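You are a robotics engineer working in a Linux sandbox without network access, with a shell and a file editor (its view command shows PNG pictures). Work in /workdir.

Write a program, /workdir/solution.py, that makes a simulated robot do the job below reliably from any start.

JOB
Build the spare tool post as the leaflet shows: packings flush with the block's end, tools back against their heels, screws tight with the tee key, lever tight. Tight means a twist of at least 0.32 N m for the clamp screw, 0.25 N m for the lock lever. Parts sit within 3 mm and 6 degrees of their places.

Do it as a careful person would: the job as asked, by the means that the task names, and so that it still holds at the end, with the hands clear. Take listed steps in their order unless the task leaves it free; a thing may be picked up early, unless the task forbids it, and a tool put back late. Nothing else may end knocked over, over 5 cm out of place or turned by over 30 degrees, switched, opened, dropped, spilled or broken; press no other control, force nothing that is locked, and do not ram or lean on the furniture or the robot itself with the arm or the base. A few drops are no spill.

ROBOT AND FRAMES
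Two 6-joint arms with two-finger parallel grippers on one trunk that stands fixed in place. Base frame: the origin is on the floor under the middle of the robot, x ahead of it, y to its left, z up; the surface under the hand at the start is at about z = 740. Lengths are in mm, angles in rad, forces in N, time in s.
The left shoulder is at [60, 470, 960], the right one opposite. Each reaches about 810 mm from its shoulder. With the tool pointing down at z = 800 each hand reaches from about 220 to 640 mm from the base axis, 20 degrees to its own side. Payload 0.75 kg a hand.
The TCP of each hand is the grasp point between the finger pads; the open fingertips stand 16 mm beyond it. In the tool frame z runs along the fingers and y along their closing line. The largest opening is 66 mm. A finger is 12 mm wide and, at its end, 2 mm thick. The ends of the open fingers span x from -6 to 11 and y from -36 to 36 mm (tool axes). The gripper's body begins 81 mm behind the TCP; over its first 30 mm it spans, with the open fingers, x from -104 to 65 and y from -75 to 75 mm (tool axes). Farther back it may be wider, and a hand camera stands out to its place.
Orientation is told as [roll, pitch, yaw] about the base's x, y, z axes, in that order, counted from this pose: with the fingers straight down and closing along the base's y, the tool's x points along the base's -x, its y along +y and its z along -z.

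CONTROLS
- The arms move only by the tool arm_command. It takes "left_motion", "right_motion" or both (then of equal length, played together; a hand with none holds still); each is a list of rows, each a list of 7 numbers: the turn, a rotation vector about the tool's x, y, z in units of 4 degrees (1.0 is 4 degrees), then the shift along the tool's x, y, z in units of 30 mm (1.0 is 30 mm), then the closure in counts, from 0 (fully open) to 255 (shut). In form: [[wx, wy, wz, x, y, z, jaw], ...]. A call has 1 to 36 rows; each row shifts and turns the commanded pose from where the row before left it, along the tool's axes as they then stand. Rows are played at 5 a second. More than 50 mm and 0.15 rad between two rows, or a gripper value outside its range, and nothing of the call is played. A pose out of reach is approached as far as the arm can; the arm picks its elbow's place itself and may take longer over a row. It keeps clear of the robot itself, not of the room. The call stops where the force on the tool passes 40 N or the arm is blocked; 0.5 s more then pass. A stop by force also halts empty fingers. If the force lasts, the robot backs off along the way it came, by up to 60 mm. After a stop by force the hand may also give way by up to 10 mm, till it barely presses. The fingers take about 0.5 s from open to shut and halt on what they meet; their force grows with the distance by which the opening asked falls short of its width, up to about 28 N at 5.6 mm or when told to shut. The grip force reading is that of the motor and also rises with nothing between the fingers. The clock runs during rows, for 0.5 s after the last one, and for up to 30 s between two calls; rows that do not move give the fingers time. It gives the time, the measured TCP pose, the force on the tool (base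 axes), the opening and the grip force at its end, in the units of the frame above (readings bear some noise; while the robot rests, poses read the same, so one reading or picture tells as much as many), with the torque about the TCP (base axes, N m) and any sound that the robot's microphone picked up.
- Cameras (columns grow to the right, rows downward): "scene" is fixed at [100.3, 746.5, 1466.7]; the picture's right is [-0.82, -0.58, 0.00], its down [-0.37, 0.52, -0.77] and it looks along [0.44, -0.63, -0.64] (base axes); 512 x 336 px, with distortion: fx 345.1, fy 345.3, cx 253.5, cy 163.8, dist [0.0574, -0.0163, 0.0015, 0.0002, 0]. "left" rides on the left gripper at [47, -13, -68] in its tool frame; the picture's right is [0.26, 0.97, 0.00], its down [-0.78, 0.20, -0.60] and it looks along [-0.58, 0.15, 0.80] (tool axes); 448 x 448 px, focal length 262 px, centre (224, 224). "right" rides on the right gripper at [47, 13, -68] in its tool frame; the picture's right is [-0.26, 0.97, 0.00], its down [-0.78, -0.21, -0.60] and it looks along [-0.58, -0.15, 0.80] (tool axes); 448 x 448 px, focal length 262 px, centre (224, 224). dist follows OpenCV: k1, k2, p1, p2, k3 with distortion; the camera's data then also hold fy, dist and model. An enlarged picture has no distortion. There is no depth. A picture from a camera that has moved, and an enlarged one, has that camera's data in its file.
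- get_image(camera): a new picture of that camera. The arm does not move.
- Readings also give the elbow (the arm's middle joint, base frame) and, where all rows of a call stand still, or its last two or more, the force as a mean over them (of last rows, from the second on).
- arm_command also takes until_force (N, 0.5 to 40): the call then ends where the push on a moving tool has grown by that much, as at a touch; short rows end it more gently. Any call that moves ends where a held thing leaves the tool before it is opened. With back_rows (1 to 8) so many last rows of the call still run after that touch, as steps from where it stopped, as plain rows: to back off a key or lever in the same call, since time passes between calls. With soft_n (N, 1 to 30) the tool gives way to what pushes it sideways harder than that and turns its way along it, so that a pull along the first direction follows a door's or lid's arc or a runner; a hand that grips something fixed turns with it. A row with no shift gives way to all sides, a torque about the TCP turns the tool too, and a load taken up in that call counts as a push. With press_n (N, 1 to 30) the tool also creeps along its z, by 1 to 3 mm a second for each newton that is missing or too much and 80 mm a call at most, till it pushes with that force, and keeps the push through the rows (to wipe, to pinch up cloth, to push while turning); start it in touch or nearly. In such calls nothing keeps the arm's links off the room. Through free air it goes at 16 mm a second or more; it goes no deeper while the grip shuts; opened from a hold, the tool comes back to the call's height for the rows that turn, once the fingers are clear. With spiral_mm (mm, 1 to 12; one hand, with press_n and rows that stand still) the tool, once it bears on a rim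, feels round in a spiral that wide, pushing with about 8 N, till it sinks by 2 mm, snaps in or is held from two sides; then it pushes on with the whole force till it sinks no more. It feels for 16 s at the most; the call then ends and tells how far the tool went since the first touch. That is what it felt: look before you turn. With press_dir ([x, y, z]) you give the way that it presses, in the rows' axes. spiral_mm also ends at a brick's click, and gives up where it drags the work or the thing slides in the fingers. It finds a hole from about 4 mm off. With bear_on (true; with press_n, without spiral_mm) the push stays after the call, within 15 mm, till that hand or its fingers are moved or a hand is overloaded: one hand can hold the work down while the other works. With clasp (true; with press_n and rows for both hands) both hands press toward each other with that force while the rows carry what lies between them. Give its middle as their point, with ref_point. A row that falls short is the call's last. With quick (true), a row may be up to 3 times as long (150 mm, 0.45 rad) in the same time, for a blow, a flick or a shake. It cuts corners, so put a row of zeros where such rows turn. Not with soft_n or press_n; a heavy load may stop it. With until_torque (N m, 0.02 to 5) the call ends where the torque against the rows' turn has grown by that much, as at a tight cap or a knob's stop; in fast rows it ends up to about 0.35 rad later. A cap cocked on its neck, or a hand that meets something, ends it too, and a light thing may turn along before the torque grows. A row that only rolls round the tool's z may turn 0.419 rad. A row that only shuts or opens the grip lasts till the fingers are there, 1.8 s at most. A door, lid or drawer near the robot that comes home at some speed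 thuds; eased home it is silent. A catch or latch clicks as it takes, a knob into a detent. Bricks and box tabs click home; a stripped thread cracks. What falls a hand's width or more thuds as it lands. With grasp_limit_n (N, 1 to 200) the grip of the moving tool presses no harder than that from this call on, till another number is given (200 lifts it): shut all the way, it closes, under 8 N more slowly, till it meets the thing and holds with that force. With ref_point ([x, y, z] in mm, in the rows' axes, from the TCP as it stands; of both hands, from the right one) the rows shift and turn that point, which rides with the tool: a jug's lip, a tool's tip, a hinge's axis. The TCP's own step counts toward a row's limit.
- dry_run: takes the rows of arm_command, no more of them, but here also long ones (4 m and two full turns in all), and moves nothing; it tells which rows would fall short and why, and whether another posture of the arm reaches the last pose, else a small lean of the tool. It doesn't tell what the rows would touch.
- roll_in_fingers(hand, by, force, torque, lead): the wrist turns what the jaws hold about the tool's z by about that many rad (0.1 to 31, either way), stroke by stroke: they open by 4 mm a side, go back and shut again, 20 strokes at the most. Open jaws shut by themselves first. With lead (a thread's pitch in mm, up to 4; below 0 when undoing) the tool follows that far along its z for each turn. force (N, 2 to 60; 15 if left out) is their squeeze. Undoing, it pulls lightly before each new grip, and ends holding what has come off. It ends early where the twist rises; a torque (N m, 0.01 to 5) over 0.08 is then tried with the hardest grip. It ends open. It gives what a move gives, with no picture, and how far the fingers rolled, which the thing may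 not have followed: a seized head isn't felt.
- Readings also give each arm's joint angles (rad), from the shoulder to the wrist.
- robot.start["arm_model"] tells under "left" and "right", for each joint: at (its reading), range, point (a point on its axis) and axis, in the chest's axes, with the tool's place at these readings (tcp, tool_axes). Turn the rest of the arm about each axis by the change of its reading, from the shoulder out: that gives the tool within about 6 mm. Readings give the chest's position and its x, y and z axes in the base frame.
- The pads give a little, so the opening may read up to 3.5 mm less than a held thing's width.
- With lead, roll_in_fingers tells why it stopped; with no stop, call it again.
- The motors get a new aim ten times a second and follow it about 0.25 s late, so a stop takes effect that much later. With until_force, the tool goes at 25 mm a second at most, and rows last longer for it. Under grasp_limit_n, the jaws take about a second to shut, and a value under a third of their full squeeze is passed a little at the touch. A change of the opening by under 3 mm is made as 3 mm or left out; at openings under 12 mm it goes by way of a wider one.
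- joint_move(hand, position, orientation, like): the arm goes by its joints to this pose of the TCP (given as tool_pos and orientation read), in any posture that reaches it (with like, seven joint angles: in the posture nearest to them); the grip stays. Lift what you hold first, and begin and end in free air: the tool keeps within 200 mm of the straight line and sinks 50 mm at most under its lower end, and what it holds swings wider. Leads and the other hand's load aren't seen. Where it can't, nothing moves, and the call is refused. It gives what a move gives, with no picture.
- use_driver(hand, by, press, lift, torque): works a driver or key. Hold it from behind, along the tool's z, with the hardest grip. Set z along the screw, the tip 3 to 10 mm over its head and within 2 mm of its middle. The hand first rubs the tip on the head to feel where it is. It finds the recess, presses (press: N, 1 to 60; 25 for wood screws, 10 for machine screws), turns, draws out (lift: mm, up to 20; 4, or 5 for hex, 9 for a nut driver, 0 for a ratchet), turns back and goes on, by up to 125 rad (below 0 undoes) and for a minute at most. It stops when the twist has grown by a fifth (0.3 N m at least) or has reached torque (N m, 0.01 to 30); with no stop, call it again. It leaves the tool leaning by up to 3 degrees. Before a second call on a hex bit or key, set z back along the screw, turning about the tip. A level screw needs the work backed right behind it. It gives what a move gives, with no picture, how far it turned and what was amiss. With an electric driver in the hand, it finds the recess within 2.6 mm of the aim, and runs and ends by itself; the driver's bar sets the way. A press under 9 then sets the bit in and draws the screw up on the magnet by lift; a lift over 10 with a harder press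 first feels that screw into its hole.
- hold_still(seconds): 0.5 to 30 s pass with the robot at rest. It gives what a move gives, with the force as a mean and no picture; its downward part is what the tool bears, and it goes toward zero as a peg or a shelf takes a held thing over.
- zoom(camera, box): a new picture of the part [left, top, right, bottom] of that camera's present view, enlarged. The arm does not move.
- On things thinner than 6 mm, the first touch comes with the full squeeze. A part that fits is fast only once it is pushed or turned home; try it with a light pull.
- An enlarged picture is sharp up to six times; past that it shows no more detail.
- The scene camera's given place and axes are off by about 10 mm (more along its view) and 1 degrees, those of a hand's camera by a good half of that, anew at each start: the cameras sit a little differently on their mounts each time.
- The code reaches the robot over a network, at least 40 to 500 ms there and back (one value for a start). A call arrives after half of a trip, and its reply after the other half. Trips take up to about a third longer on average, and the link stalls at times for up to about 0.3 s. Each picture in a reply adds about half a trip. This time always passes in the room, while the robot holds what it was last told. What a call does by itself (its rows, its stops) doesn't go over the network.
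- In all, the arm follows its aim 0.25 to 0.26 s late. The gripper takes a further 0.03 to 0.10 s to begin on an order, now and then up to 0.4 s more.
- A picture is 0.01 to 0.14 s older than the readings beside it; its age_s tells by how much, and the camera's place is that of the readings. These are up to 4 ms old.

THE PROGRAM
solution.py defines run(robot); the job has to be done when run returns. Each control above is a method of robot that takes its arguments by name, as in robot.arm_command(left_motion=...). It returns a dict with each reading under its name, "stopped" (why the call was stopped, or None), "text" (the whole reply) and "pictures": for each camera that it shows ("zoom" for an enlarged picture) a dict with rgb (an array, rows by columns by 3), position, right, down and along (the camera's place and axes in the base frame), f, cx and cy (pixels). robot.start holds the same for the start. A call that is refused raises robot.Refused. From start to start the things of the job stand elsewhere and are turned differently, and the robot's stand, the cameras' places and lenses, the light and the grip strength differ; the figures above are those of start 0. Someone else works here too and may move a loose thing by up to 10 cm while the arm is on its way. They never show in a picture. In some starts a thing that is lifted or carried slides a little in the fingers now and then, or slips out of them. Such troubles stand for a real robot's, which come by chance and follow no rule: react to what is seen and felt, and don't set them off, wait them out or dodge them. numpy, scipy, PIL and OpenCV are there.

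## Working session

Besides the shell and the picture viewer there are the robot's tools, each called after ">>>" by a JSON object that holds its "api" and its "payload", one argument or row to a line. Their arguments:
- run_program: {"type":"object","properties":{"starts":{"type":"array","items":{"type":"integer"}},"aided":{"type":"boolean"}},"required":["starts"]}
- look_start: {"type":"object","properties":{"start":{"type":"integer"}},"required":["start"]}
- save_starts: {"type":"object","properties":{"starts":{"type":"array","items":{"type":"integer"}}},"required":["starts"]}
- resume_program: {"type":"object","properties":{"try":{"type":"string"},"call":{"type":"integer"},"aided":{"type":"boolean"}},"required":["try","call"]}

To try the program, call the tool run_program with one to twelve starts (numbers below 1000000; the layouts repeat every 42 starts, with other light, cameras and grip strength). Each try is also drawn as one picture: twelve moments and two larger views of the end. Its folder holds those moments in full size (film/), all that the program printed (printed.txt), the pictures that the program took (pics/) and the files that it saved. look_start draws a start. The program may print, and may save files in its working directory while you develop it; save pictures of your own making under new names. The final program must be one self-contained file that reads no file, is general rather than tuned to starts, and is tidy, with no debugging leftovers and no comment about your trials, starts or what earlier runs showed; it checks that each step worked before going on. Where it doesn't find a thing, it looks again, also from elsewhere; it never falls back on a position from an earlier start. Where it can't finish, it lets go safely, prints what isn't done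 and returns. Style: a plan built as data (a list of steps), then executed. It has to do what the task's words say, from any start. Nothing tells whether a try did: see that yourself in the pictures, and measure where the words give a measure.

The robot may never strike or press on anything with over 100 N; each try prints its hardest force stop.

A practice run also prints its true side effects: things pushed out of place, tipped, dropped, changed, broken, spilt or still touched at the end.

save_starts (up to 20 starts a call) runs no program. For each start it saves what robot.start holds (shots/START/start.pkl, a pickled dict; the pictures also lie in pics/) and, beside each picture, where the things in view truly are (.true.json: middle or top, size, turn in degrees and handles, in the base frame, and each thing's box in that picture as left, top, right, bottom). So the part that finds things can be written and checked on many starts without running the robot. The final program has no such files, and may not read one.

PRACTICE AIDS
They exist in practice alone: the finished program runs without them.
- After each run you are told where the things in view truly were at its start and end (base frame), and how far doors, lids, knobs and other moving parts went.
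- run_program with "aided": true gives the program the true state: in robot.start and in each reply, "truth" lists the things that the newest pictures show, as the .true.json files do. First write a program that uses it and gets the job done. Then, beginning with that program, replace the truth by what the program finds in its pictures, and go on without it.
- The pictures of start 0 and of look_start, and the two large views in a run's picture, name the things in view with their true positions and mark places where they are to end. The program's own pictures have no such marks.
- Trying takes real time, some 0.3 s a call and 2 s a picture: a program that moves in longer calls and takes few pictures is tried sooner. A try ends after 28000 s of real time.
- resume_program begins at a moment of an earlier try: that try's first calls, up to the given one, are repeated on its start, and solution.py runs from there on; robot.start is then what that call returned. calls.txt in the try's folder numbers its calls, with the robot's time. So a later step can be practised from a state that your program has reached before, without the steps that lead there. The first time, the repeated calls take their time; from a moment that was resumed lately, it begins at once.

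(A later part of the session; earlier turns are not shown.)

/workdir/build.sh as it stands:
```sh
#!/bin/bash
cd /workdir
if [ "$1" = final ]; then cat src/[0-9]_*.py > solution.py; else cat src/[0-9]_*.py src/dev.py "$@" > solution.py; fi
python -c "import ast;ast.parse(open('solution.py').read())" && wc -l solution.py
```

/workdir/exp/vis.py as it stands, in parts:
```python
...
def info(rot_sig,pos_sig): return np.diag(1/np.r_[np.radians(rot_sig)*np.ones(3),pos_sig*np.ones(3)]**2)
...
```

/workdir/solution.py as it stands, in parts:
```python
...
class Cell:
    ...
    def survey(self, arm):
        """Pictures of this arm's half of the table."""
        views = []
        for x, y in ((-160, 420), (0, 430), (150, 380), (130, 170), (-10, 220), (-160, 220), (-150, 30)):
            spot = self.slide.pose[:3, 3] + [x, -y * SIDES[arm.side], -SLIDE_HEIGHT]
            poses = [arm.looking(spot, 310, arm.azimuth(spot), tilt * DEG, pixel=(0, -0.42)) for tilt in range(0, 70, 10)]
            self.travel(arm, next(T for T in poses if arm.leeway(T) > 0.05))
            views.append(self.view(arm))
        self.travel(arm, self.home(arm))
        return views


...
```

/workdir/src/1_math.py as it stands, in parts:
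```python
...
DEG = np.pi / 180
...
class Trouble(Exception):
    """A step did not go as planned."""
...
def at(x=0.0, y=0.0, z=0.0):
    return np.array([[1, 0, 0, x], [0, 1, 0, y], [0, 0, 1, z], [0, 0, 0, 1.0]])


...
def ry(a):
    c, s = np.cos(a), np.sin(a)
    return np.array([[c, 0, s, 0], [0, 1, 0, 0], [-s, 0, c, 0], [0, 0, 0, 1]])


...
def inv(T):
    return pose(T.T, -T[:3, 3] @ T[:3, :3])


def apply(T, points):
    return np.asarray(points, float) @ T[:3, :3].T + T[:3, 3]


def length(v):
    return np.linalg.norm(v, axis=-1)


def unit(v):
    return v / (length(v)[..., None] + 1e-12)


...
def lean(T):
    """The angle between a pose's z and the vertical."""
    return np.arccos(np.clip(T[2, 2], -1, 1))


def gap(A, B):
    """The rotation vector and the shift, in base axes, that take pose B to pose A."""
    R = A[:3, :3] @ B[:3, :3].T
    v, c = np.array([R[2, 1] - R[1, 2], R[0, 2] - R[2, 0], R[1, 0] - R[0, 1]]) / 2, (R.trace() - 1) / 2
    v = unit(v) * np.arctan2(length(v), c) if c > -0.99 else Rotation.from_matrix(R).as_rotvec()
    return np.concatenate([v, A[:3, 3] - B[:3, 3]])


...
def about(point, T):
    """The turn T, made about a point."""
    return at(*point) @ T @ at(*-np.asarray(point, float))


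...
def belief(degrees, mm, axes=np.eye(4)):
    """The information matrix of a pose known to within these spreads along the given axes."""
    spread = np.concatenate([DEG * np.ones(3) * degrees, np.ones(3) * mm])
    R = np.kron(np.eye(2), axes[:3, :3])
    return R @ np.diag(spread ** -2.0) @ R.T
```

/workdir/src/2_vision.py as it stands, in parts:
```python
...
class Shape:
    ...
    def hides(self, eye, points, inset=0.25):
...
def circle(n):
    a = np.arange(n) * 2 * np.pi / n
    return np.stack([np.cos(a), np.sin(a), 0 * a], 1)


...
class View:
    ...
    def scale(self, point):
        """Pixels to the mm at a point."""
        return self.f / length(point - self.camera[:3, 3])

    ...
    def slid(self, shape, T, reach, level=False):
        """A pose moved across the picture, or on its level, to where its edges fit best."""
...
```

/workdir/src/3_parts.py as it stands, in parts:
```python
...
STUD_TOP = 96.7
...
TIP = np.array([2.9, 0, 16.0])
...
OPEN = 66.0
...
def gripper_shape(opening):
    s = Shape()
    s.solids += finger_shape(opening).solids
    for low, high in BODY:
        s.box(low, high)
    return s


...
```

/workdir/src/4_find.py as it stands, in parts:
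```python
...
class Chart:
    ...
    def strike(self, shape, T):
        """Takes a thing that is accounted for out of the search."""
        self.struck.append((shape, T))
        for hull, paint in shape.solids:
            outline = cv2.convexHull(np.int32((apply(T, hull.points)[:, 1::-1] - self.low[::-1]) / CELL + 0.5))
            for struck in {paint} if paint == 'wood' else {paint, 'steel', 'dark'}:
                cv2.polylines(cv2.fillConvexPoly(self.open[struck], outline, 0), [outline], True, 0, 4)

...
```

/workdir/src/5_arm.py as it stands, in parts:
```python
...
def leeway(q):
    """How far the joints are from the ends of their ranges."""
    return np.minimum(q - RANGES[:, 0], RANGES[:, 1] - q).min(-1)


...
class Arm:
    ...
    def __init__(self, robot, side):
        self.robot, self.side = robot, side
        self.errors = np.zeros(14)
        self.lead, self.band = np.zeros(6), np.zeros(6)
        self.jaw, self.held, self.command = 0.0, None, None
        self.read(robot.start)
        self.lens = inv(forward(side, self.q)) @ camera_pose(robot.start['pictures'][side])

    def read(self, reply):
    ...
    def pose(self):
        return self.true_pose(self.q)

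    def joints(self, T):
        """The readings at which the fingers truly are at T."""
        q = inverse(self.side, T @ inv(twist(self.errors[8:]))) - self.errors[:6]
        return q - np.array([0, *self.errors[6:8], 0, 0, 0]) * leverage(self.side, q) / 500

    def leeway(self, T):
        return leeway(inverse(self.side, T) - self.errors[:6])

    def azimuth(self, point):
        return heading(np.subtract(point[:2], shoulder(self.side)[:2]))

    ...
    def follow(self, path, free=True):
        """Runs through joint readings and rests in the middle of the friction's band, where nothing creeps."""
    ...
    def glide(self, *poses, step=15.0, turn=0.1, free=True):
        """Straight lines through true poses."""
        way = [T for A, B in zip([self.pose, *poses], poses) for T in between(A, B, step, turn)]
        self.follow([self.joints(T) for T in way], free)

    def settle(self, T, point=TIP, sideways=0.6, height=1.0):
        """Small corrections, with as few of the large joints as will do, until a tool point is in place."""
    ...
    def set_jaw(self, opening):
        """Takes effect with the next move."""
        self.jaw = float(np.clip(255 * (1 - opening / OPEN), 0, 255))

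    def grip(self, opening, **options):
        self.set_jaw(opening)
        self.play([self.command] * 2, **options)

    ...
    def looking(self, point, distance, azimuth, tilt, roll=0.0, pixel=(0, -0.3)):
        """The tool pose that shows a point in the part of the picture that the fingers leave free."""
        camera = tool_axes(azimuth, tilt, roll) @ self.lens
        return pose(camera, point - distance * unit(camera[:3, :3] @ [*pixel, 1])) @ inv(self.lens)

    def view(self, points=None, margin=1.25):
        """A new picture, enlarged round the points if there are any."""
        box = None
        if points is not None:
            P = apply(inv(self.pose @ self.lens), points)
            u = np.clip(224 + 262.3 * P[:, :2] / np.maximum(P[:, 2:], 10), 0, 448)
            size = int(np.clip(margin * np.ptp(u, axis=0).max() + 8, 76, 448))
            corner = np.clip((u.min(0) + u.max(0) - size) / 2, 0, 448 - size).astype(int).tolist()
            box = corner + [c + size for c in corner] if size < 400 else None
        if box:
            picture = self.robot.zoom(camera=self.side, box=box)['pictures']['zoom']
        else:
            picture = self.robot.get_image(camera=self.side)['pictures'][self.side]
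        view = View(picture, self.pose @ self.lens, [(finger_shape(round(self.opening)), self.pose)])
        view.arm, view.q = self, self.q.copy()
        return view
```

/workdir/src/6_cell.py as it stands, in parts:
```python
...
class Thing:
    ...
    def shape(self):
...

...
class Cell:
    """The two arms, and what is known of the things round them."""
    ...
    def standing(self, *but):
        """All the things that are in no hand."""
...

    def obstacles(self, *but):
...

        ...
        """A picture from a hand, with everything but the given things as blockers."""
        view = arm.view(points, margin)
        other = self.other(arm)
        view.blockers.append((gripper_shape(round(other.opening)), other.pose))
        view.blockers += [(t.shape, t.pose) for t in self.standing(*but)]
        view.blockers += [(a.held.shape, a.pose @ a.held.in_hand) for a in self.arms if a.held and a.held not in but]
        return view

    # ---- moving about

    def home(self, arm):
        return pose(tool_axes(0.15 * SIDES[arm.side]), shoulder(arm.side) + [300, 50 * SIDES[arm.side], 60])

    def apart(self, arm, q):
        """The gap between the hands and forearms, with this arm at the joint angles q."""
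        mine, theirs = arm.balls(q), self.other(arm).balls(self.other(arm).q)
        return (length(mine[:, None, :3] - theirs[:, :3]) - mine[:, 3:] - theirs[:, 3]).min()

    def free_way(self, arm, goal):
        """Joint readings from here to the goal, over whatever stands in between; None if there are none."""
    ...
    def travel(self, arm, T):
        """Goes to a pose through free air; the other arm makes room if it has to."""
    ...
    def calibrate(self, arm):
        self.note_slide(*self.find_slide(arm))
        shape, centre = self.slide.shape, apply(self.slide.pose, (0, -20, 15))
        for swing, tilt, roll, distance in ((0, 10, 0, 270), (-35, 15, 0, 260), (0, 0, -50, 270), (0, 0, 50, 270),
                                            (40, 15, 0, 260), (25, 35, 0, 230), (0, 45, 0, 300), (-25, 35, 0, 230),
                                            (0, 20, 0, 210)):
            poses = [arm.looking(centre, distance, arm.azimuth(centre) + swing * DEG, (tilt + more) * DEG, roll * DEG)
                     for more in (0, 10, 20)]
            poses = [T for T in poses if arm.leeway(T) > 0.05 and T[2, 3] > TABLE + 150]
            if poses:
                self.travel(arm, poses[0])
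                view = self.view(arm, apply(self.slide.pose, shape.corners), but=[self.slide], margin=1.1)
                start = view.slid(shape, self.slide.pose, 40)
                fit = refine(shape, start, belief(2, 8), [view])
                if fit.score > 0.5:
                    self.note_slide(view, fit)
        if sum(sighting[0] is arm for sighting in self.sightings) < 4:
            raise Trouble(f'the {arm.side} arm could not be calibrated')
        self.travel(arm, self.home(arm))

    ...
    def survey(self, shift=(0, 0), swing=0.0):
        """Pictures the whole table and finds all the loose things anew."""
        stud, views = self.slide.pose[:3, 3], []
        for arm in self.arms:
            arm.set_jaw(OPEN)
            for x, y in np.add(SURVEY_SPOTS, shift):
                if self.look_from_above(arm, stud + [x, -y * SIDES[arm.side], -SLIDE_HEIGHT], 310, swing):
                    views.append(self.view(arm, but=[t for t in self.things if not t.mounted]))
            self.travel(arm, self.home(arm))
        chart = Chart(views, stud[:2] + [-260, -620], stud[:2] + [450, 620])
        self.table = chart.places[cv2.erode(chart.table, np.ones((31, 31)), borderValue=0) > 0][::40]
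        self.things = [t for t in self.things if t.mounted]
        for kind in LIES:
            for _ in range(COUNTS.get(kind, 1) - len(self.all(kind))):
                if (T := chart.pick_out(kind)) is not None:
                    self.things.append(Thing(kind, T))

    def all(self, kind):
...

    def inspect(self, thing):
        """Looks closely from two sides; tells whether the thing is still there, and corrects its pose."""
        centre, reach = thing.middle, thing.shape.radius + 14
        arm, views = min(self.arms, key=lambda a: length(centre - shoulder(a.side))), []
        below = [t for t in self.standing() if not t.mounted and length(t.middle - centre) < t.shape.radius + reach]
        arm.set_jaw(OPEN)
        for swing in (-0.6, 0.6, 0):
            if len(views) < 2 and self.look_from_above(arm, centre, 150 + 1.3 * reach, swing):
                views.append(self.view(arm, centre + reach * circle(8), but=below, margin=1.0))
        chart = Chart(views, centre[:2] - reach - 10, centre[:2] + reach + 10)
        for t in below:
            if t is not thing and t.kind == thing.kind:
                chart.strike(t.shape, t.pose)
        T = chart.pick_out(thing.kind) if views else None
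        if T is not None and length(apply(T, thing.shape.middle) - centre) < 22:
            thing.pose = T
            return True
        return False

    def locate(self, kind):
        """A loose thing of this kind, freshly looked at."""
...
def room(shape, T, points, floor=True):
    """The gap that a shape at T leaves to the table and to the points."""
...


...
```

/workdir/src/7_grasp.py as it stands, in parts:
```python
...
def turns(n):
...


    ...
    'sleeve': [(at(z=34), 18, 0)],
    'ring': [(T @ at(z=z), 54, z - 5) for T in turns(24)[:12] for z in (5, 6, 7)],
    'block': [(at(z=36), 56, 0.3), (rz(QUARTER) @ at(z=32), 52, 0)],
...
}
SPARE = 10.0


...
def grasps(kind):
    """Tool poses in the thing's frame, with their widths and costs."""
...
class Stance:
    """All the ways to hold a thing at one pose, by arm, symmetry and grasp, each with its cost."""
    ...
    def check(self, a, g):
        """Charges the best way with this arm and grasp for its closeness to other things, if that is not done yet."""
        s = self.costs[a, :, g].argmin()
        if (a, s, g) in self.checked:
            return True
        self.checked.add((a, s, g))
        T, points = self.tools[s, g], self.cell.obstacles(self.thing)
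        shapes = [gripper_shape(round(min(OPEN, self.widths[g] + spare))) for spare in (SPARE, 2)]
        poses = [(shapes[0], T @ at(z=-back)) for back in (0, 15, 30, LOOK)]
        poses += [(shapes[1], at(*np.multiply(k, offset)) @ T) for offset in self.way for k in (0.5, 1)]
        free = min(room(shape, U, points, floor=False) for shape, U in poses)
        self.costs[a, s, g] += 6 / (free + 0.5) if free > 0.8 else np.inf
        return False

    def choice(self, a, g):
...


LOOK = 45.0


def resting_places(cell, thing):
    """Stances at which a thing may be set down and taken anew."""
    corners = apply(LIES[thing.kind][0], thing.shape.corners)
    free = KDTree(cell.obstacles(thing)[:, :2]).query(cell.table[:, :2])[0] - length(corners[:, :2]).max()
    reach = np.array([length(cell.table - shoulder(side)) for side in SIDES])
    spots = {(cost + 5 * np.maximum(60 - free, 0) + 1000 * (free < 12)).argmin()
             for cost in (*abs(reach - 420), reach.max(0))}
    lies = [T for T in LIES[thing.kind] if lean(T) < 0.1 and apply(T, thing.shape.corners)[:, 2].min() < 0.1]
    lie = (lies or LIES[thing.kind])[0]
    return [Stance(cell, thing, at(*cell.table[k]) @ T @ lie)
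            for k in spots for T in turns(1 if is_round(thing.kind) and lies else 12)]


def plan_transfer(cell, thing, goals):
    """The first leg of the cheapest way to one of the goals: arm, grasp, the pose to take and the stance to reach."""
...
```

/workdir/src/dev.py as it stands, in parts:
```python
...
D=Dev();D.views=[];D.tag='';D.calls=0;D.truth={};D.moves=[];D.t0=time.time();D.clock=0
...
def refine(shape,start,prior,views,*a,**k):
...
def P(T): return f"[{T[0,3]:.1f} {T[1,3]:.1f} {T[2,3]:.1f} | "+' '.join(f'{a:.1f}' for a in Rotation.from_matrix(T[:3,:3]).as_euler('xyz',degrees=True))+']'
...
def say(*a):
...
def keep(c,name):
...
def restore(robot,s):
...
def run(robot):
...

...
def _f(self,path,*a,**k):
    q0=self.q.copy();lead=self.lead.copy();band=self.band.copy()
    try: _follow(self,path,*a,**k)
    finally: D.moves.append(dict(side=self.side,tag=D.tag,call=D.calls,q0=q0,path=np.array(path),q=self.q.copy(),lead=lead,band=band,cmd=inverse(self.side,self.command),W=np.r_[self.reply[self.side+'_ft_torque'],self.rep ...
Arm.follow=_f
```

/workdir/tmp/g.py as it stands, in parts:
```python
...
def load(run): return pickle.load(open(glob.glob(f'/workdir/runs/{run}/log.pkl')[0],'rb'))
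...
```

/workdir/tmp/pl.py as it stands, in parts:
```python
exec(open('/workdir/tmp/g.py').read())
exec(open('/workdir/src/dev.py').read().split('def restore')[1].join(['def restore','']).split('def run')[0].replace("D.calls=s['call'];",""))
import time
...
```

```bash
cd /workdir && python - <<'E'
p='src/6_cell.py';s=open(p).read()
a=s.index("    def view(self");b=s.index("    # ---- moving about")
s=s[:a]+'''    def view(self, arm, points=None, margin=1.25):
        view, other = arm.view(points, margin), self.other(arm)
        view.hands = view.blockers + [(gripper_shape(round(other.opening)), other.pose)]
        return self.aimed(view, None)

    def aimed(self, view, thing):
        """The view, with whatever is mounted or held as blockers of the sight on this thing."""
        view.blockers = view.hands + [(t.shape, t.pose) for t in self.standing(thing) if t.mounted]
        view.blockers += [(a.held.shape, a.pose @ a.held.in_hand) for a in self.arms if a.held not in (None, thing)]
        return view

'''+s[b:]
s=s.replace("view = self.view(arm, apply(self.slide.pose, shape.corners), but=[self.slide], margin=1.1)","view = self.aimed(self.view(arm, apply(self.slide.pose, shape.corners), 1.1), self.slide)")
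s=s.replace("views.append(self.view(arm, but=[t for t in self.things if not t.mounted]))","views.append(self.view(arm))")
s=s.replace("circle(8), but=below, margin=1.0))","circle(8), 1.0))")
s=s.replace('''        below = [t for t in self.standing() if not t.mounted and length(t.middle - centre) < t.shape.radius + reach]
''','').replace('''        for t in below:
            if t is not thing and t.kind == thing.kind:
                chart.strike(t.shape, t.pose)
''','''        for t in self.all(thing.kind):
            if t is not thing:
                chart.strike(t.shape, t.pose)
''')
open(p,'w').write(s)
p='src/7_grasp.py';s=open(p).read()
s=s.replace("""        shapes = [gripper_shape(round(min(OPEN, self.widths[g] + spare))) for spare in (SPARE, 2)]
        poses = [(shapes[0], T @ at(z=-back)) for back in (0, 15, 30, LOOK)]
        poses += [(shapes[1], at(*np.multiply(k, offset)) @ T) for offset in self.way for k in (0.5, 1)]
        free = min(room(shape, U, points, floor=False) for shape, U in poses)
""","""        loose = min(OPEN, self.widths[g] + SPARE)
        poses = [(loose, T @ at(z=-back)) for back in (0, 15, 30)] + [(max(loose, WIDE), T @ at(z=-LOOK))]
        poses += [(self.widths[g], at(*np.multiply(k, offset)) @ T) for offset in self.way for k in (0.5, 1)]
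        free = min(room(gripper_shape(round(opening)), U, points, floor=False) for opening, U in poses)
""").replace("SPARE = 10.0\n","SPARE, WIDE, LOOK = 10.0, 42.0, 45.0\n").replace("LOOK = 45.0\n\n\ndef resting","def resting").replace("\n\n\n\ndef resting","\n\n\ndef resting")
s=s.replace("for z in (5, 6, 7)]","for z in (5, 7)]").replace("[(T @ at(z=z), 54, z - 5) for T in turns(24)[:12]","[(T @ at(z=z), 54, z - 5) for T in turns(24)[:12]")
open(p,'w').write(s)
E
cat > src/8_handle.py <<'E'


# ---------------------------------------------------------------- taking, gauging and putting

def check_hold(arm):
    thing = arm.held
    if not -4.5 < arm.opening - arm.width < 3:
        arm.held = None
        raise Trouble(f'the {thing.kind} is not in the fingers')


def take(cell, arm, thing, T, g):
    """Picks up a thing that lies at T with its grasp g."""
    G, width = (column[g] for column in grasps(thing.kind)[:2])
    arm.set_jaw(max(WIDE, width + SPARE))
    cell.travel(arm, T @ G @ at(z=-LOOK))
    view = cell.aimed(cell.view(arm, apply(T, thing.shape.corners), 1.4), thing)
    start = view.slid(thing.shape, T, 4 * view.scale(T[:3, 3]), level=True)
    fit = refine(thing.shape, start, belief((0.7, 0.7, 3), (2, 2, 1)), [view], pivot=apply(start, thing.shape.middle))
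    if fit.score < 0.3:
        raise Trouble(f'the {thing.kind} is not where it was')
    thing.pose = fit.pose
    arm.grip(width + SPARE)
    for back in (7, 0):
        arm.glide(thing.pose @ G @ at(z=-back), step=8)
        arm.settle(thing.pose @ G @ at(z=-back), sideways=1.2, height=1.0)
    arm.grip(0)
    arm.held, arm.width, thing.in_hand, thing.mounted = thing, width, inv(G), False
    check_hold(arm)
    arm.glide(at(z=45) @ arm.pose, step=8, free=False)
    check_hold(arm)


def let_go(arm, back=LOOK):
    arm.held.pose, arm.held = arm.pose @ arm.held.in_hand, None
    T = arm.pose
    arm.grip(arm.width + SPARE)
    arm.glide(T @ at(z=-back), step=8, free=False)


def find_in_hand(arm, views):
    """Measures how the held thing sits between the fingers, where it may have turned or slid."""
    thing, best = arm.held, None
    check_hold(arm)
    for turn, slide in ((0, 0), (0, 5), (0.2, 0), (-0.2, 0), (0, 10), (0.4, 0), (-0.4, 0)):
        start = at(z=-slide) @ arm.pose @ about(TIP, ry(turn)) @ thing.in_hand
        prior = belief((2, 6, 2), (3, 1.5, 3), arm.pose)
        fit = refine(thing.shape, start, prior, views, (10, 7, 5, 3, 2, 1.3, 1), apply(arm.pose, TIP))
        best = fit if best is None or fit.score > best.score + 0.03 else best
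        if best.score > 0.6:
            break
    if best.score < 0.25:
        raise Trouble(f'the {thing.kind} is not seen in the fingers')
    thing.pose, thing.in_hand = best.pose, inv(arm.pose) @ best.pose


def set_down(cell, arm, T):
    thing = arm.held
    cell.travel(arm, at(z=30) @ T @ inv(thing.in_hand))
    find_in_hand(arm, [cell.aimed(cell.view(arm, apply(arm.pose @ thing.in_hand, thing.shape.corners), 1.5), thing)])
    for height in (6, -1):
        arm.glide(at(z=height) @ T @ inv(thing.in_hand), step=6, free=height > 0)
    let_go(arm)
    thing.pose = T


def fetch(cell, kind, goals):
    """Gets a thing into a hand so that it can go to one of its goals; returns the arm and the pose to go to."""
    thing = cell.locate(kind)
    for _ in range(4):
        arm, g, T, end = plan_transfer(cell, thing, stances := goals(thing))
        take(cell, arm, thing, T, g)
        if end in stances:
            return arm, end.choice(cell.arms.index(arm), g)
        set_down(cell, arm, end.choice(cell.arms.index(arm), g))
        if not cell.inspect(thing):
            break
    raise Trouble(f'the {kind} could not be taken the right way round')


def watch(cell, arm, points):
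    """Brings the other hand's camera to where it sees these points, across this hand's line of sight."""
    other, centre, options = cell.other(arm), points.mean(0), []
    sight = unit((centre - (arm.pose @ arm.lens)[:3, 3])[:2])
    other.set_jaw(OPEN)
    blockers = [(gripper_shape(round(arm.opening)), arm.pose)] + [(t.shape, t.pose) for t in cell.all('block') if t.mounted]
    poses = [other.looking(centre, distance, other.azimuth(centre) + swing * DEG, tilt * DEG, pixel=(0, -0.36))
             for distance, swing, tilt in itertools.product((230, 290), range(-75, 76, 15), (25, 40, 55))]
    for k, T in enumerate([other.pose] + poses):
        camera = T @ other.lens
        eye, (x, y, z) = camera[:3, 3], apply(inv(camera), centre)
        if other.leeway(T) > 0.03 and abs(x) < 0.3 * z and -0.55 * z < y < -0.2 * z and z < 300:
            hidden = np.any([shape.hides(apply(inv(U), eye), apply(inv(U), points)) for shape, U in blockers], 0).mean()
            ray = unit(centre - eye)
            cost = 3 * hidden + 1.5 * (unit(ray[:2]) @ sight) ** 2 + 2 * (ray[2] + 0.5) ** 2 + z / 500 - 0.3 * (k == 0)
            options.append((cost, k, T))
    for _, k, T in sorted(options):
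        if k == 0:
            return
        if cell.apart(other, other.joints(T)) > 35 and room(gripper_shape(66), T, cell.obstacles()) > 20:
            way = cell.free_way(other, other.joints(T))
            if way and min(cell.apart(other, q) for q in way) > 15:
                return other.follow(way)
    raise Trouble('the other hand finds no place to watch from')


def anchor(cell, views, base):
    """Corrects each view's camera so that the base is seen where it is known to be."""
    for view in views:
        prior = belief(0.3, 1.5)
        fit = refine(base.shape, base.pose, prior, [cell.aimed(view, base)], (8, 5, 3, 2, 1.3, 1), view.target)
        if fit.score > 0.3 and fit.points > 15:
            view.camera = base.pose @ inv(fit.pose) @ view.camera


def remeasure(cell, views, thing):
    """Fits a mounted thing anew; tells whether it was seen clearly."""
    fit = refine(thing.shape, thing.pose, belief((0.7, 0.7, 3), (2, 2, 1.5)), [cell.aimed(v, thing) for v in views],
                 (10, 7, 5, 3, 2, 1.3, 1), thing.middle)
    if fit.score > 0.3:
        thing.pose = fit.pose
    return fit.score > 0.3


def gauge(cell, arm, thing, base):
    """Measures a thing against its base with both cameras."""
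    held = thing is arm.held
    points = apply(arm.pose @ thing.in_hand if held else thing.pose, thing.shape.corners)
    watch(cell, arm, points[::max(1, len(points) // 24)])
    points = np.concatenate([points, apply(cell.slide.pose, 36 * circle(8))])
    views = [cell.view(a, points, 1.1) for a in cell.arms]
    for view in views:
        view.target = points.mean(0)
    anchor(cell, views, cell.slide)
    if base is not cell.slide and remeasure(cell, views, base):
        anchor(cell, views, base)
    if held:
        return find_in_hand(arm, [cell.aimed(view, thing) for view in views])
    if not remeasure(cell, views, thing):
        raise Trouble(f'the {thing.kind} is not seen in its place')


def bring(arm, T, tip=(0, 0, 0), **tolerances):
    """Moves the held thing to a pose through free air, taking most care of its point tip."""
    goal = T @ inv(arm.held.in_hand)
    if arm.leeway(goal) < -0.08:
        raise Trouble(f'the {arm.held.kind} sits too askew in the fingers')
    if length(gap(goal, arm.pose) * [50, 50, 50, 1, 1, 1]) > 5:
        arm.glide(goal, step=8)
    arm.settle(goal, apply(arm.held.in_hand, tip), **tolerances)


def thread_on(cell, kind, base, place, hovers, symmetries=None):
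    """Lowers a part over the stud onto its seat, lining it up at each of the hovering heights."""
    seat = cell.slide.pose @ place
    arm, seat = fetch(cell, kind, lambda t: [Stance(cell, t, seat, [h * Z for h in hovers], symmetries)])
    thing = arm.held
    cell.travel(arm, at(z=hovers[0] + 6) @ seat @ inv(thing.in_hand))
    for hover, below in zip(hovers, [*hovers[1:], 0]):
        for attempt in range(5):
            gauge(cell, arm, thing, cell.slide)
            if base is not cell.slide:
                seat[:2, 3] = base.pose[:2, 3]
            off = gap(at(z=hover) @ seat, thing.pose)
            bring(arm, at(z=hover) @ seat)
            say('   hover', kind, hover, off[:3] / DEG, off[3:], 'left', gap(at(z=hover) @ seat, arm.pose @ thing.in_hand)[3:])
            if length(off[3:5]) > 3 or length(off[:3]) > 3 * DEG:
                continue
            arm.glide(at(z=hover - 12) @ seat @ inv(thing.in_hand), step=3, free=False)
            say('   entry', gap(at(z=hover - 12) @ seat, arm.pose @ thing.in_hand)[3:], arm.reply[arm.side + '_contact_force'])
            if (arm.pose @ thing.in_hand)[2, 3] < seat[2, 3] + hover - 7:
                break
            bring(arm, at(z=hover + 2) @ seat)
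        else:
            raise Trouble(f'the {kind} does not go on')
        arm.glide(at(z=below + 2 * (below > 0)) @ seat @ inv(thing.in_hand), step=6, free=False)
    gauge(cell, arm, thing, cell.slide)
    say('   seated', G(thing.pose, seat), arm.reply[arm.side + '_contact_force'])
    let_go(arm)
    thing.mounted, thing.pose = True, seat
    gauge(cell, arm, thing, cell.slide)
    say('   released', G(thing.pose, seat))
    return thing
E
python - <<'E'
p='/workdir/src/5_arm.py';s=open(p).read()
s=s.replace("self.jaw, self.held, self.command = 0.0, None, None","self.jaw, self.held, self.width, self.command = 0.0, None, 0.0, None")
open(p,'w').write(s)
p='/workdir/src/dev.py';s=open(p).read()
s+='''
def traced(name,info=None):
    f=globals()[name]
    def g(*a,**k):
        old=D.tag;D.tag=name
        try: r=f(*a,**k)
        finally: D.tag=old
        if info: say(' ',name,info(r,*a))
        return r
    globals()[name]=g
traced('take',lambda r,c,a,t,T,g:f"{t.kind} {a.side} moved {G(t.pose,T)} opening {a.opening} of {a.width} tilt {180-lean(a.pose)/DEG:.0f} score {D.views[-1]['fits'][-1][2]:.2f}")
traced('set_down',lambda r,c,a,T:P(T));traced('gauge',lambda r,c,a,t,b:[[(f[0],round(f[2],2),f[3]) for f in v['fits']] for v in D.views[-2:]])
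_insp=Cell.inspect
def _i(s,t):
    old=D.tag;D.tag='inspect';p=t.pose;r=_insp(s,t);D.tag=old;say('  inspect',t.kind,r,P(t.pose),G(t.pose,p));return r
Cell.inspect=_i
def resume(robot,run,name):
    s=pickle.load(open(f'/workdir/runs/{run}/state_{name}.pkl','rb'))
    old='fitted' in s['things'][0]
    if old: s['things'][0]['mounted']=s['things'][0].pop('fitted')
    c=restore(robot,s)
    if old:
        c.things+=[Thing(k,T) for k,T in pickle.load(open(f'/workdir/tmp/found{run.split("start")[1]}.pkl','rb'))]
        c.table=c.slide.pose[:3,3]+np.array([(x,y,-53.6) for x in range(-200,300,12) for y in range(-590,550,12)])
    for a in c.arms: a.reply=robot.start
    return c
'''
open(p,'w').write(s)
E
cat > exp/x4.py <<'E'
def experiment(robot):
    c=resume(robot,'017_start0','survey')
    sl=thread_on(c,'sleeve',c.slide,at(),[STUD_TOP+3]);keep(c,'sleeve')
    thread_on(c,'ring',sl,at(),[STUD_TOP+4,51]);keep(c,'ring')
E
./build.sh exp/x4.py; tail -3 runs/017_start0/calls.txt | cut -c1-200
```

```text
1503 solution.py
72 160.3 s arm_command
73 160.6 s get_image
74 165.2 s arm_command
```

>>> {"api": "resume_program", "payload": {
  "try": "017_start0",
  "call": 74
}}

```text
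start 0: the program ran to its end; ended at 368 s after 83 calls; force stops 0; side effects: none; picture: runs/018_start0/film.png
truly, at the start (base frame, mm): bronze pivot sleeve middle [442.0, 23.0, 764.0], turned 88.0 degrees; seating ring middle [723.0, 318.0, 744.0], turned 32.0 degrees; slotted tool block middle [529.0, 233.0, 761.0], turned 90.0 degrees; heeled packing middle [431.0, 447.0, 748.0], turned -113.0 degrees; green lathe tool middle [679.0, 426.0, 746.0], turned -100.0 degrees; heeled packing middle [402.0, 303.0, 748.0], turned 177.0 degrees; green lathe tool middle [540.0, 388.0, 746.0], turned -107.0 degrees; tall post collar middle [542.0, -382.0, 754.0], turned 34.0 degrees; brass thrust washer middle [659.0, -107.0, 762.0], turned -126.0 degrees; clamp screw middle [412.0, -49.0, 745.0], turned -64.0 degrees; clamp screw middle [546.0, -171.0, 745.0], turned -115.0 degrees; clamp screw middle [367.0, -268.0, 745.0], turned 87.0 degrees; clamp screw middle [370.0, -354.0, 745.0], turned 96.0 degrees; lock lever middle [650.0, -264.0, 751.0], turned -16.0 degrees; screw block middle [450.0, -280.0, 751.0], turned -90.0 degrees; washer peg middle [659.0, -107.0, 752.0], turned -126.0 degrees
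truly, at the end (base frame, mm): bronze pivot sleeve middle [560.0, 30.0, 818.0], turned 119.0 degrees; seating ring middle [560.0, 30.0, 798.0], turned -90.0 degrees; slotted tool block middle [529.0, 233.0, 761.0], turned 90.0 degrees; heeled packing middle [431.0, 447.0, 748.0], turned -113.0 degrees; green lathe tool middle [679.0, 426.0, 746.0], turned -100.0 degrees; heeled packing middle [402.0, 303.0, 748.0], turned 177.0 degrees; green lathe tool middle [540.0, 388.0, 746.0], turned -107.0 degrees; clamp screw middle [412.0, -49.0, 745.0], turned -64.0 degrees; clamp screw middle [546.0, -171.0, 745.0], turned -115.0 degrees; lock lever middle [650.0, -264.0, 751.0], turned -16.0 degrees; packing rest middle [450.0, 360.0, 747.0], turned -90.0 degrees; tool post leaflet middle [870.0, -11.0, 873.0], turned -92.0 degrees; screw block middle [450.0, -280.0, 751.0], turned -90.0 degrees
```

```bash
cd /workdir && cat > L <<'E'
#!/bin/bash
d=$(ls -d /workdir/runs/* | tail -1); [ -n "$1" ] && d=$(ls -d /workdir/runs/$1* | tail -1); echo $d; sed 's/np.float64(\([-0-9.e]*\))/\1/g; s/  */ /g' $d/log.txt | cut -c1-${W:-260}
E
chmod +x L; ./L
```

```text
/workdir/runs/018_start0
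 78 175s inspect sleeve True [437.5 23.8 739.8 | -0.3 -0.5 0.0] (rot [-0.17 -0.39 0.02] mm [ 0.24 -0.96 -0.12])
 87 197s take sleeve left moved (rot [-0.61 0.66 -0.15] mm [0.35 0.18 0.92]) opening 16.9 of 18 tilt 38 score 0.75
 91 207s gauge [[('slide', 0.66, 178), ('sleeve', 0.73, 244)], [('slide', 0.87, 75), ('sleeve', 0.73, 244)]]
 93 212s hover sleeve 99.7 [-0.21 -0.13 0.33] [ 0.5 1.85 -5.89] left [-0.41 0.05 0.46]
 94 214s entry [-0.33 0.55 -0.27] [-2.3, 2.3, -2.1]
 98 225s gauge [[('slide', 0.71, 156), ('sleeve', 0.6, 204)], [('slide', 0.76, 240), ('sleeve', 0.6, 204)]]
 98 225s seated (rot [ 2.15 -1.75 0.05] mm [1.53 0.82 1.48]) [1.0, 0.8, -0.6]
 102 230s gauge [[('slide', 0.67, 201), ('sleeve', 0.68, 282)], [('slide', 0.8, 225), ('sleeve', 0.68, 282)]]
 102 230s released (rot [-0.1 -0.13 0.01] mm [0.04 0.26 0.3 ])
 102 230s == kept sleeve
 107 246s inspect ring True [717.3 319.8 739.8 | 0.1 -0.6 -132.5] (rot [ -0.06 0.69 106.9 ] mm [-1.39 0.06 0.1 ])
 114 264s take ring left moved (rot [ 0.26 0.16 -0.06] mm [ 0.24 -0.26 0.41]) opening 53.2 of 54 tilt 37 score 0.81
 120 280s set_down [402.7 569.6 739.9 | 0.0 0.0 150.0]
 124 289s inspect ring True [403.0 568.0 739.3 | 0.1 1.2 44.3] (rot [ -1.39 -0.04 -105.74] mm [ 0.25 -1.65 -0.56])
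 131 308s take ring left moved (rot [ 0.38 0. -0.09] mm [-1.3 0.99 -0.37]) opening 53.4 of 54 tilt 44 score 0.85
 135 322s gauge [[('slide', 0.78, 192), ('ring', 0.7, 437)], [('slide', 0.72, 127), ('ring', 0.7, 437)]]
 140 333s hover ring 100.7 [-0.07 1.05 -0.27] [-1.45 -0.94 -9.35] left [-0.24 -0.2 0.16]
 141 335s entry [-1.1 -0.49 1.42] [0.6, 0.2, -2.1]
 145 340s gauge [[('slide', 0.76, 224), ('ring', 0.75, 462)], [('slide', 0.72, 282), ('ring', 0.75, 462)]]
 146 343s hover ring 51 [ 0.17 -0.62 0.2 ] [0.44 0.53 1.7 ] left [-0.17 0.04 0.82]
 147 346s entry [0.13 0.22 2.44] [1.4, -0.6, -2.2]
 151 351s gauge [[('slide', 0.74, 127), ('ring', 0.71, 394)], [('slide', 0.76, 138), ('ring', 0.71, 394)]]
 151 351s seated (rot [ 0.06 -0.22 0.33] mm [ 0.46 -0.09 1.37]) [-6.9, 3.7, -2.1]
 157 367s gauge [[('slide', 0.77, 164), ('ring', 0.63, 347)], [('slide', 0.73, 144), ('ring', 0.63, 347)]]
 157 367s released (rot [-0.71 -0.08 -0.22] mm [ 0.25 -0.57 -0.21])
 157 367s == kept ring
 157 367s real 270 cpu 9
```

```bash
cd /workdir && ls && wc -l src/*.py && cat src/1_math.py src/3_parts.py
```

```text
L
build.sh
exp
pics
runs
shots
solution.py
src
start0
tmp
  124 src/1_math.py
  281 src/2_vision.py
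  143 src/3_parts.py
  120 src/4_find.py
  197 src/5_arm.py
  242 src/6_cell.py
  126 src/7_grasp.py
  183 src/8_handle.py
   83 src/dev.py
 1499 total
"""Builds the spare tool post as its leaflet shows.

The hand cameras find every thing by fitting a model of its edges to the pictures.  The bolted
slide serves as the gauge that the arms are calibrated on.  Poses are 4 x 4 matrices in the base
frame, lengths are in mm and angles in rad.
"""
import functools
import itertools
from dataclasses import dataclass, field

import cv2
import numpy as np
from scipy.optimize import least_squares
from scipy.spatial import ConvexHull, KDTree
from scipy.spatial.transform import Rotation

DEG = np.pi / 180
TABLE = 740.0
X, Y, Z = np.eye(3)


class Trouble(Exception):
    """A step did not go as planned."""


# ---------------------------------------------------------------- rigid motions

def at(x=0.0, y=0.0, z=0.0):
    return np.array([[1, 0, 0, x], [0, 1, 0, y], [0, 0, 1, z], [0, 0, 0, 1.0]])


def rx(a):
    c, s = np.cos(a), np.sin(a)
    return np.array([[1, 0, 0, 0], [0, c, -s, 0], [0, s, c, 0], [0, 0, 0, 1]])


def ry(a):
    c, s = np.cos(a), np.sin(a)
    return np.array([[c, 0, s, 0], [0, 1, 0, 0], [-s, 0, c, 0], [0, 0, 0, 1]])


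def rz(a):
    c, s = np.cos(a), np.sin(a)
    return np.array([[c, -s, 0, 0], [s, c, 0, 0], [0, 0, 1, 0], [0, 0, 0, 1]])


def pose(axes, place=(0, 0, 0)):
    T = at(*place)
    T[:3, :3] = axes[:3, :3]
    return T


def twist(step):
    """The pose given by a rotation vector followed by a shift."""
    return pose(cv2.Rodrigues(np.array(step[:3], float))[0], step[3:])


def inv(T):
    return pose(T.T, -T[:3, 3] @ T[:3, :3])


def apply(T, points):
    return np.asarray(points, float) @ T[:3, :3].T + T[:3, 3]


def length(v):
    return np.linalg.norm(v, axis=-1)


def unit(v):
    return v / (length(v)[..., None] + 1e-12)


def wrap(a, period=2 * np.pi):
    return (a + period / 2) % period - period / 2


def heading(v):
    return np.arctan2(v[1], v[0])


def lean(T):
    """The angle between a pose's z and the vertical."""
    return np.arccos(np.clip(T[2, 2], -1, 1))


def gap(A, B):
    """The rotation vector and the shift, in base axes, that take pose B to pose A."""
    R = A[:3, :3] @ B[:3, :3].T
    v, c = np.array([R[2, 1] - R[1, 2], R[0, 2] - R[2, 0], R[1, 0] - R[0, 1]]) / 2, (R.trace() - 1) / 2
    v = unit(v) * np.arctan2(length(v), c) if c > -0.99 else Rotation.from_matrix(R).as_rotvec()
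    return np.concatenate([v, A[:3, 3] - B[:3, 3]])


def nudge(T, step):
    """Turns a pose about its own origin and shifts it, both in base axes."""
    return pose(twist(step) @ T, T[:3, 3] + step[3:])


def about(point, T):
    """The turn T, made about a point."""
    return at(*point) @ T @ at(*-np.asarray(point, float))


def along(z, place=(0, 0, 0)):
    """A pose whose z points along the given direction."""
    z = unit(np.asarray(z, float))
    x = unit(np.cross(Y if abs(z[1]) < 0.9 else X, z))
    return pose(np.stack([x, np.cross(z, x), z], 1), place)


def between(A, B, step=15.0, turn=0.1):
    """Poses on the straight way from A (left out) to B."""
    d = gap(B, A)
    n = int(max(length(d[3:]) / step, length(d[:3]) / turn)) + 1
    return [nudge(A, d * k / n) for k in range(1, n + 1)]


def belief(degrees, mm, axes=np.eye(4)):
    """The information matrix of a pose known to within these spreads along the given axes."""
    spread = np.concatenate([DEG * np.ones(3) * degrees, np.ones(3) * mm])
    R = np.kron(np.eye(2), axes[:3, :3])
    return R @ np.diag(spread ** -2.0) @ R.T


# ---------------------------------------------------------------- the things of the job

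STUD_TOP = 96.7
SLIDE_HEIGHT = 53.6
PIN = np.array([-19.0, 0, 0])
SCREW_HOLES = [np.array([x, y, 42.0]) for x in (14.1, -14.1) for y in (21.3, -21.3)]


def slide_shape():
    s = Shape().box((-36, -108, -25), (36, 42, 0)).box((-29, -116.3, -46.1), (29, 47.4, -25))
    s.box((-62.2, -130.4, -SLIDE_HEIGHT), (62.2, 62.2, -46.1))
    s.rod((0, 0, 0), (0, 0, STUD_TOP - 0.8), 4.76, rims=[0]).rim((0, 0, STUD_TOP), 4)
    s.rod(PIN, PIN + 14 * Z, 3, rims=[0]).rim(PIN + 15 * Z, 2.3)
    s.rod((0, -118.8, -13), (0, -130.8, -13), 17).rod((0, -130.8, -13), (0, -140, -13), 24.4)
    for x, y in itertools.product((-50.3, 50.3), (50.4, -118.8)):
        s.rod((x, y, -46.1), (x, y, -40.6), 6.2)
    return s.hull(list(itertools.product((-22, 22), (-140, -166), (-35, 9))))


def block_shape():
    s = Shape().box((-26, -28, 0), (26, 28, 9.7)).box((-26, -28, 31.3), (26, 28, 42))
    s.box((-26, -14.5, 9.7), (26, 14.5, 31.3), edges='xz').rim((0, 0, 42), 10.3)
    for hole in SCREW_HOLES:
        s.rim(hole, 4.7)
    return s


def tool_shape():
    s = Shape().box((-48, -6, 0), (-17.5, 6, 12), 'green').box((-17.5, -6, 0), (35.4, 6, 12), edges='x')
    s.line((35.4, 6, 12), (48, 5.8, 12), (35.4, -3, 12))
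    return s.hull([(35.4, y, z) for y in (-4, 6) for z in (0, 12)] + [(48, 5.8, 12)])


def lever_shape():
    s = Shape().rod((0, 0, 0), (0, 0, 27.6), 15).rim((0, 0, 18.2), 15).rim((0, 0, 0), 6.5)
    s.hull(np.concatenate([15 * circle(16) + 27.6 * Z, 10.5 * circle(16) + 30.9 * Z])).rim(30.9 * Z, 10.5)
    return s.rod((10, 0, 21.5), (66.8, 0, 41), 4.4, rims=[])


def screw_block_shape():
    s = Shape().box((-85, -22, 0), (85, 22, 22), 'wood')
    for x in (-66, -22, 22, 66):
        s.rim((x, 0, 22), 4.5)
    return s


SHAPES = {
    'slide': slide_shape(),
    'sleeve': Shape().rod((0, 0, 0), (0, 0, 48), 9, 'bronze').rim(48 * Z, 6.24),
    'ring': Shape().rod((0, 0, 0), (0, 0, 8), 27).rim(8 * Z, 10.3).rim(PIN + 8 * Z, 4.9),
    'block': block_shape(),
    'packing': Shape().box((-39, -6, 0), (39, 6, 5), 'brass').box((-39, -6, 5), (-32, 6, 17), 'brass'),
    'tool': tool_shape(),
    'screw': Shape().rod(22 * Z, 30 * Z, 6.5, 'dark').rod((0, 0, 0), 22 * Z, 3.7, 'dark', [0]).rim(30 * Z, 3.5),
    'collar': Shape().rod((0, 0, 0), (0, 0, 28), 12).rim(28 * Z, 6.4),
    'washer': Shape().rod((0, 0, 0), (0, 0, 5), 14, 'brass').rim(5 * Z, 6.4),
    'lever': lever_shape(),
    'key': Shape().box((-36, -7, 93), (36, 7, 106), 'red').rod((0, 0, 0), 93 * Z, 3.2, rims=[]),
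    'key block': Shape().box((-32, -32, 0), (32, 32, 34), 'wood').rim(34 * Z, 4.5),
    'peg': Shape().box((-22, -22, 0), (22, 22, 11.7), 'wood').rod(11.7 * Z, 20 * Z, 8, 'wood', rims=[]),
    'screw block': screw_block_shape(),
    'rest': (Shape().box((-42, -22, 0), (42, -12.4, 14)).box((-42, 12.4, 0), (42, 22, 14))
             .box((-42, -12.4, 0), (42, 12.4, 5.4))),
    'leaflet': (Shape().box((-96, -210, 0), (96, 210, 3))
                .hull([(x + d, y, z) for x, z in ((-96, 0), (-10, 265)) for y in (-210, 210) for d in (0, 8)])),
}


def resting(kind, turn, raised=0.0):
    """A way to lie on the table, with the shape's middle over the origin."""
    corners = apply(turn, SHAPES[kind].corners)
    return at(*-apply(turn, SHAPES[kind].middle)[:2], raised - corners[:, 2].min()) @ turn


UPRIGHT, QUARTER = np.eye(4), np.pi / 2
LIES = {kind: [resting(kind, *way) for way in ways] for kind, ways in {
    'leaflet': [[UPRIGHT]], 'screw block': [[UPRIGHT]], 'key block': [[UPRIGHT]], 'peg': [[UPRIGHT]],
    'block': [[UPRIGHT]], 'rest': [[UPRIGHT]], 'ring': [[UPRIGHT]],
    'key': [[UPRIGHT, 6], [rx(QUARTER + 2 * DEG)]],
    'tool': [[UPRIGHT]],
    'lever': [[ry(9 * DEG) @ rx(QUARTER)], [ry(9 * DEG) @ rx(-QUARTER)], [UPRIGHT]],
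    'packing': [[UPRIGHT], [rx(QUARTER)], [rx(-QUARTER)], [UPRIGHT, 7], [ry(0.3)], [ry(-0.3)]],
    'sleeve': [[UPRIGHT], [ry(QUARTER)]],
    'collar': [[UPRIGHT], [ry(QUARTER)]],
    'washer': [[UPRIGHT, 20], [UPRIGHT]],
    'screw': [[ry(83 * DEG)], [UPRIGHT, 6]],
}.items()}
COUNTS = {'packing': 2, 'tool': 2, 'screw': 4}


# ---------------------------------------------------------------- the gripper, in its tool frame

TIP = np.array([2.9, 0, 16.0])
FINGER = [[(8, 0, 16), (-2.1, 0, 16), (7.5, 2.2, 16), (-2.1, 2.2, 16),
           (17, 4.9, -30), (-18.5, 4.5, -30), (17, 21.8, -30), (-18.5, 21.8, -30)],
          [(17, 4.9, -30), (-18.5, 4.5, -30), (17, 21.8, -30), (-18.5, 21.8, -30)]
          + list(itertools.product((29, -25), (6, 24), (-45, -55)))
          + list(itertools.product((17, -22), (6, 26), [-81]))]
FINGER_EDGES = [[(16.53, 4.95, -30), (7.98, 0, 16), (-2.11, 0, 16), (-23.67, 5.88, -45)],
                [(7.51, 2.18, 16), (16.96, 21.79, -30)],
                [(8.27, 4.95, -35), (1.26, 1.98, -1.43), (-13.58, 5.88, -45)]]
BODY = [((-28, -75, -116), (28, 75, -81)), ((-30, -30, -215), (30, 30, -116)),
        ((-104, -28, -175), (-28, 28, -98)), ((28, -27, -92), (66, 27, -62))]
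HAND_BALLS = np.array([(-45, 0, -135, 75), (0, 45, -100, 45), (0, -45, -100, 45), (40, 0, -77, 40),
                       (0, 0, -50, 55), (0, 0, -5, 40)])
OPEN = 66.0


def both_fingers(corners, opening):
    return [(np.array(corners) + opening / 2 * Y) * [1, side, 1] for side in (-1, 1)]


@functools.lru_cache(None)
def finger_shape(opening):
    s = Shape()
    for piece in FINGER:
        for corners in both_fingers(piece, opening):
            s.hull(corners)
    return s


@functools.lru_cache(None)
def gripper_shape(opening):
    s = Shape()
    s.solids += finger_shape(opening).solids
    for low, high in BODY:
        s.box(low, high)
    return s


def finger_outline(opening):
    s = Shape()
    for edge in FINGER_EDGES:
        for corners in both_fingers(edge, opening):
            s.line(*corners)
    return s


def tool_axes(azimuth, tilt=0.0, roll=0.0):
    """The fingers point down, then tilt so that they point toward the azimuth; the camera is behind them."""
    return rz(azimuth) @ ry(np.pi - tilt) @ rz(roll)
```

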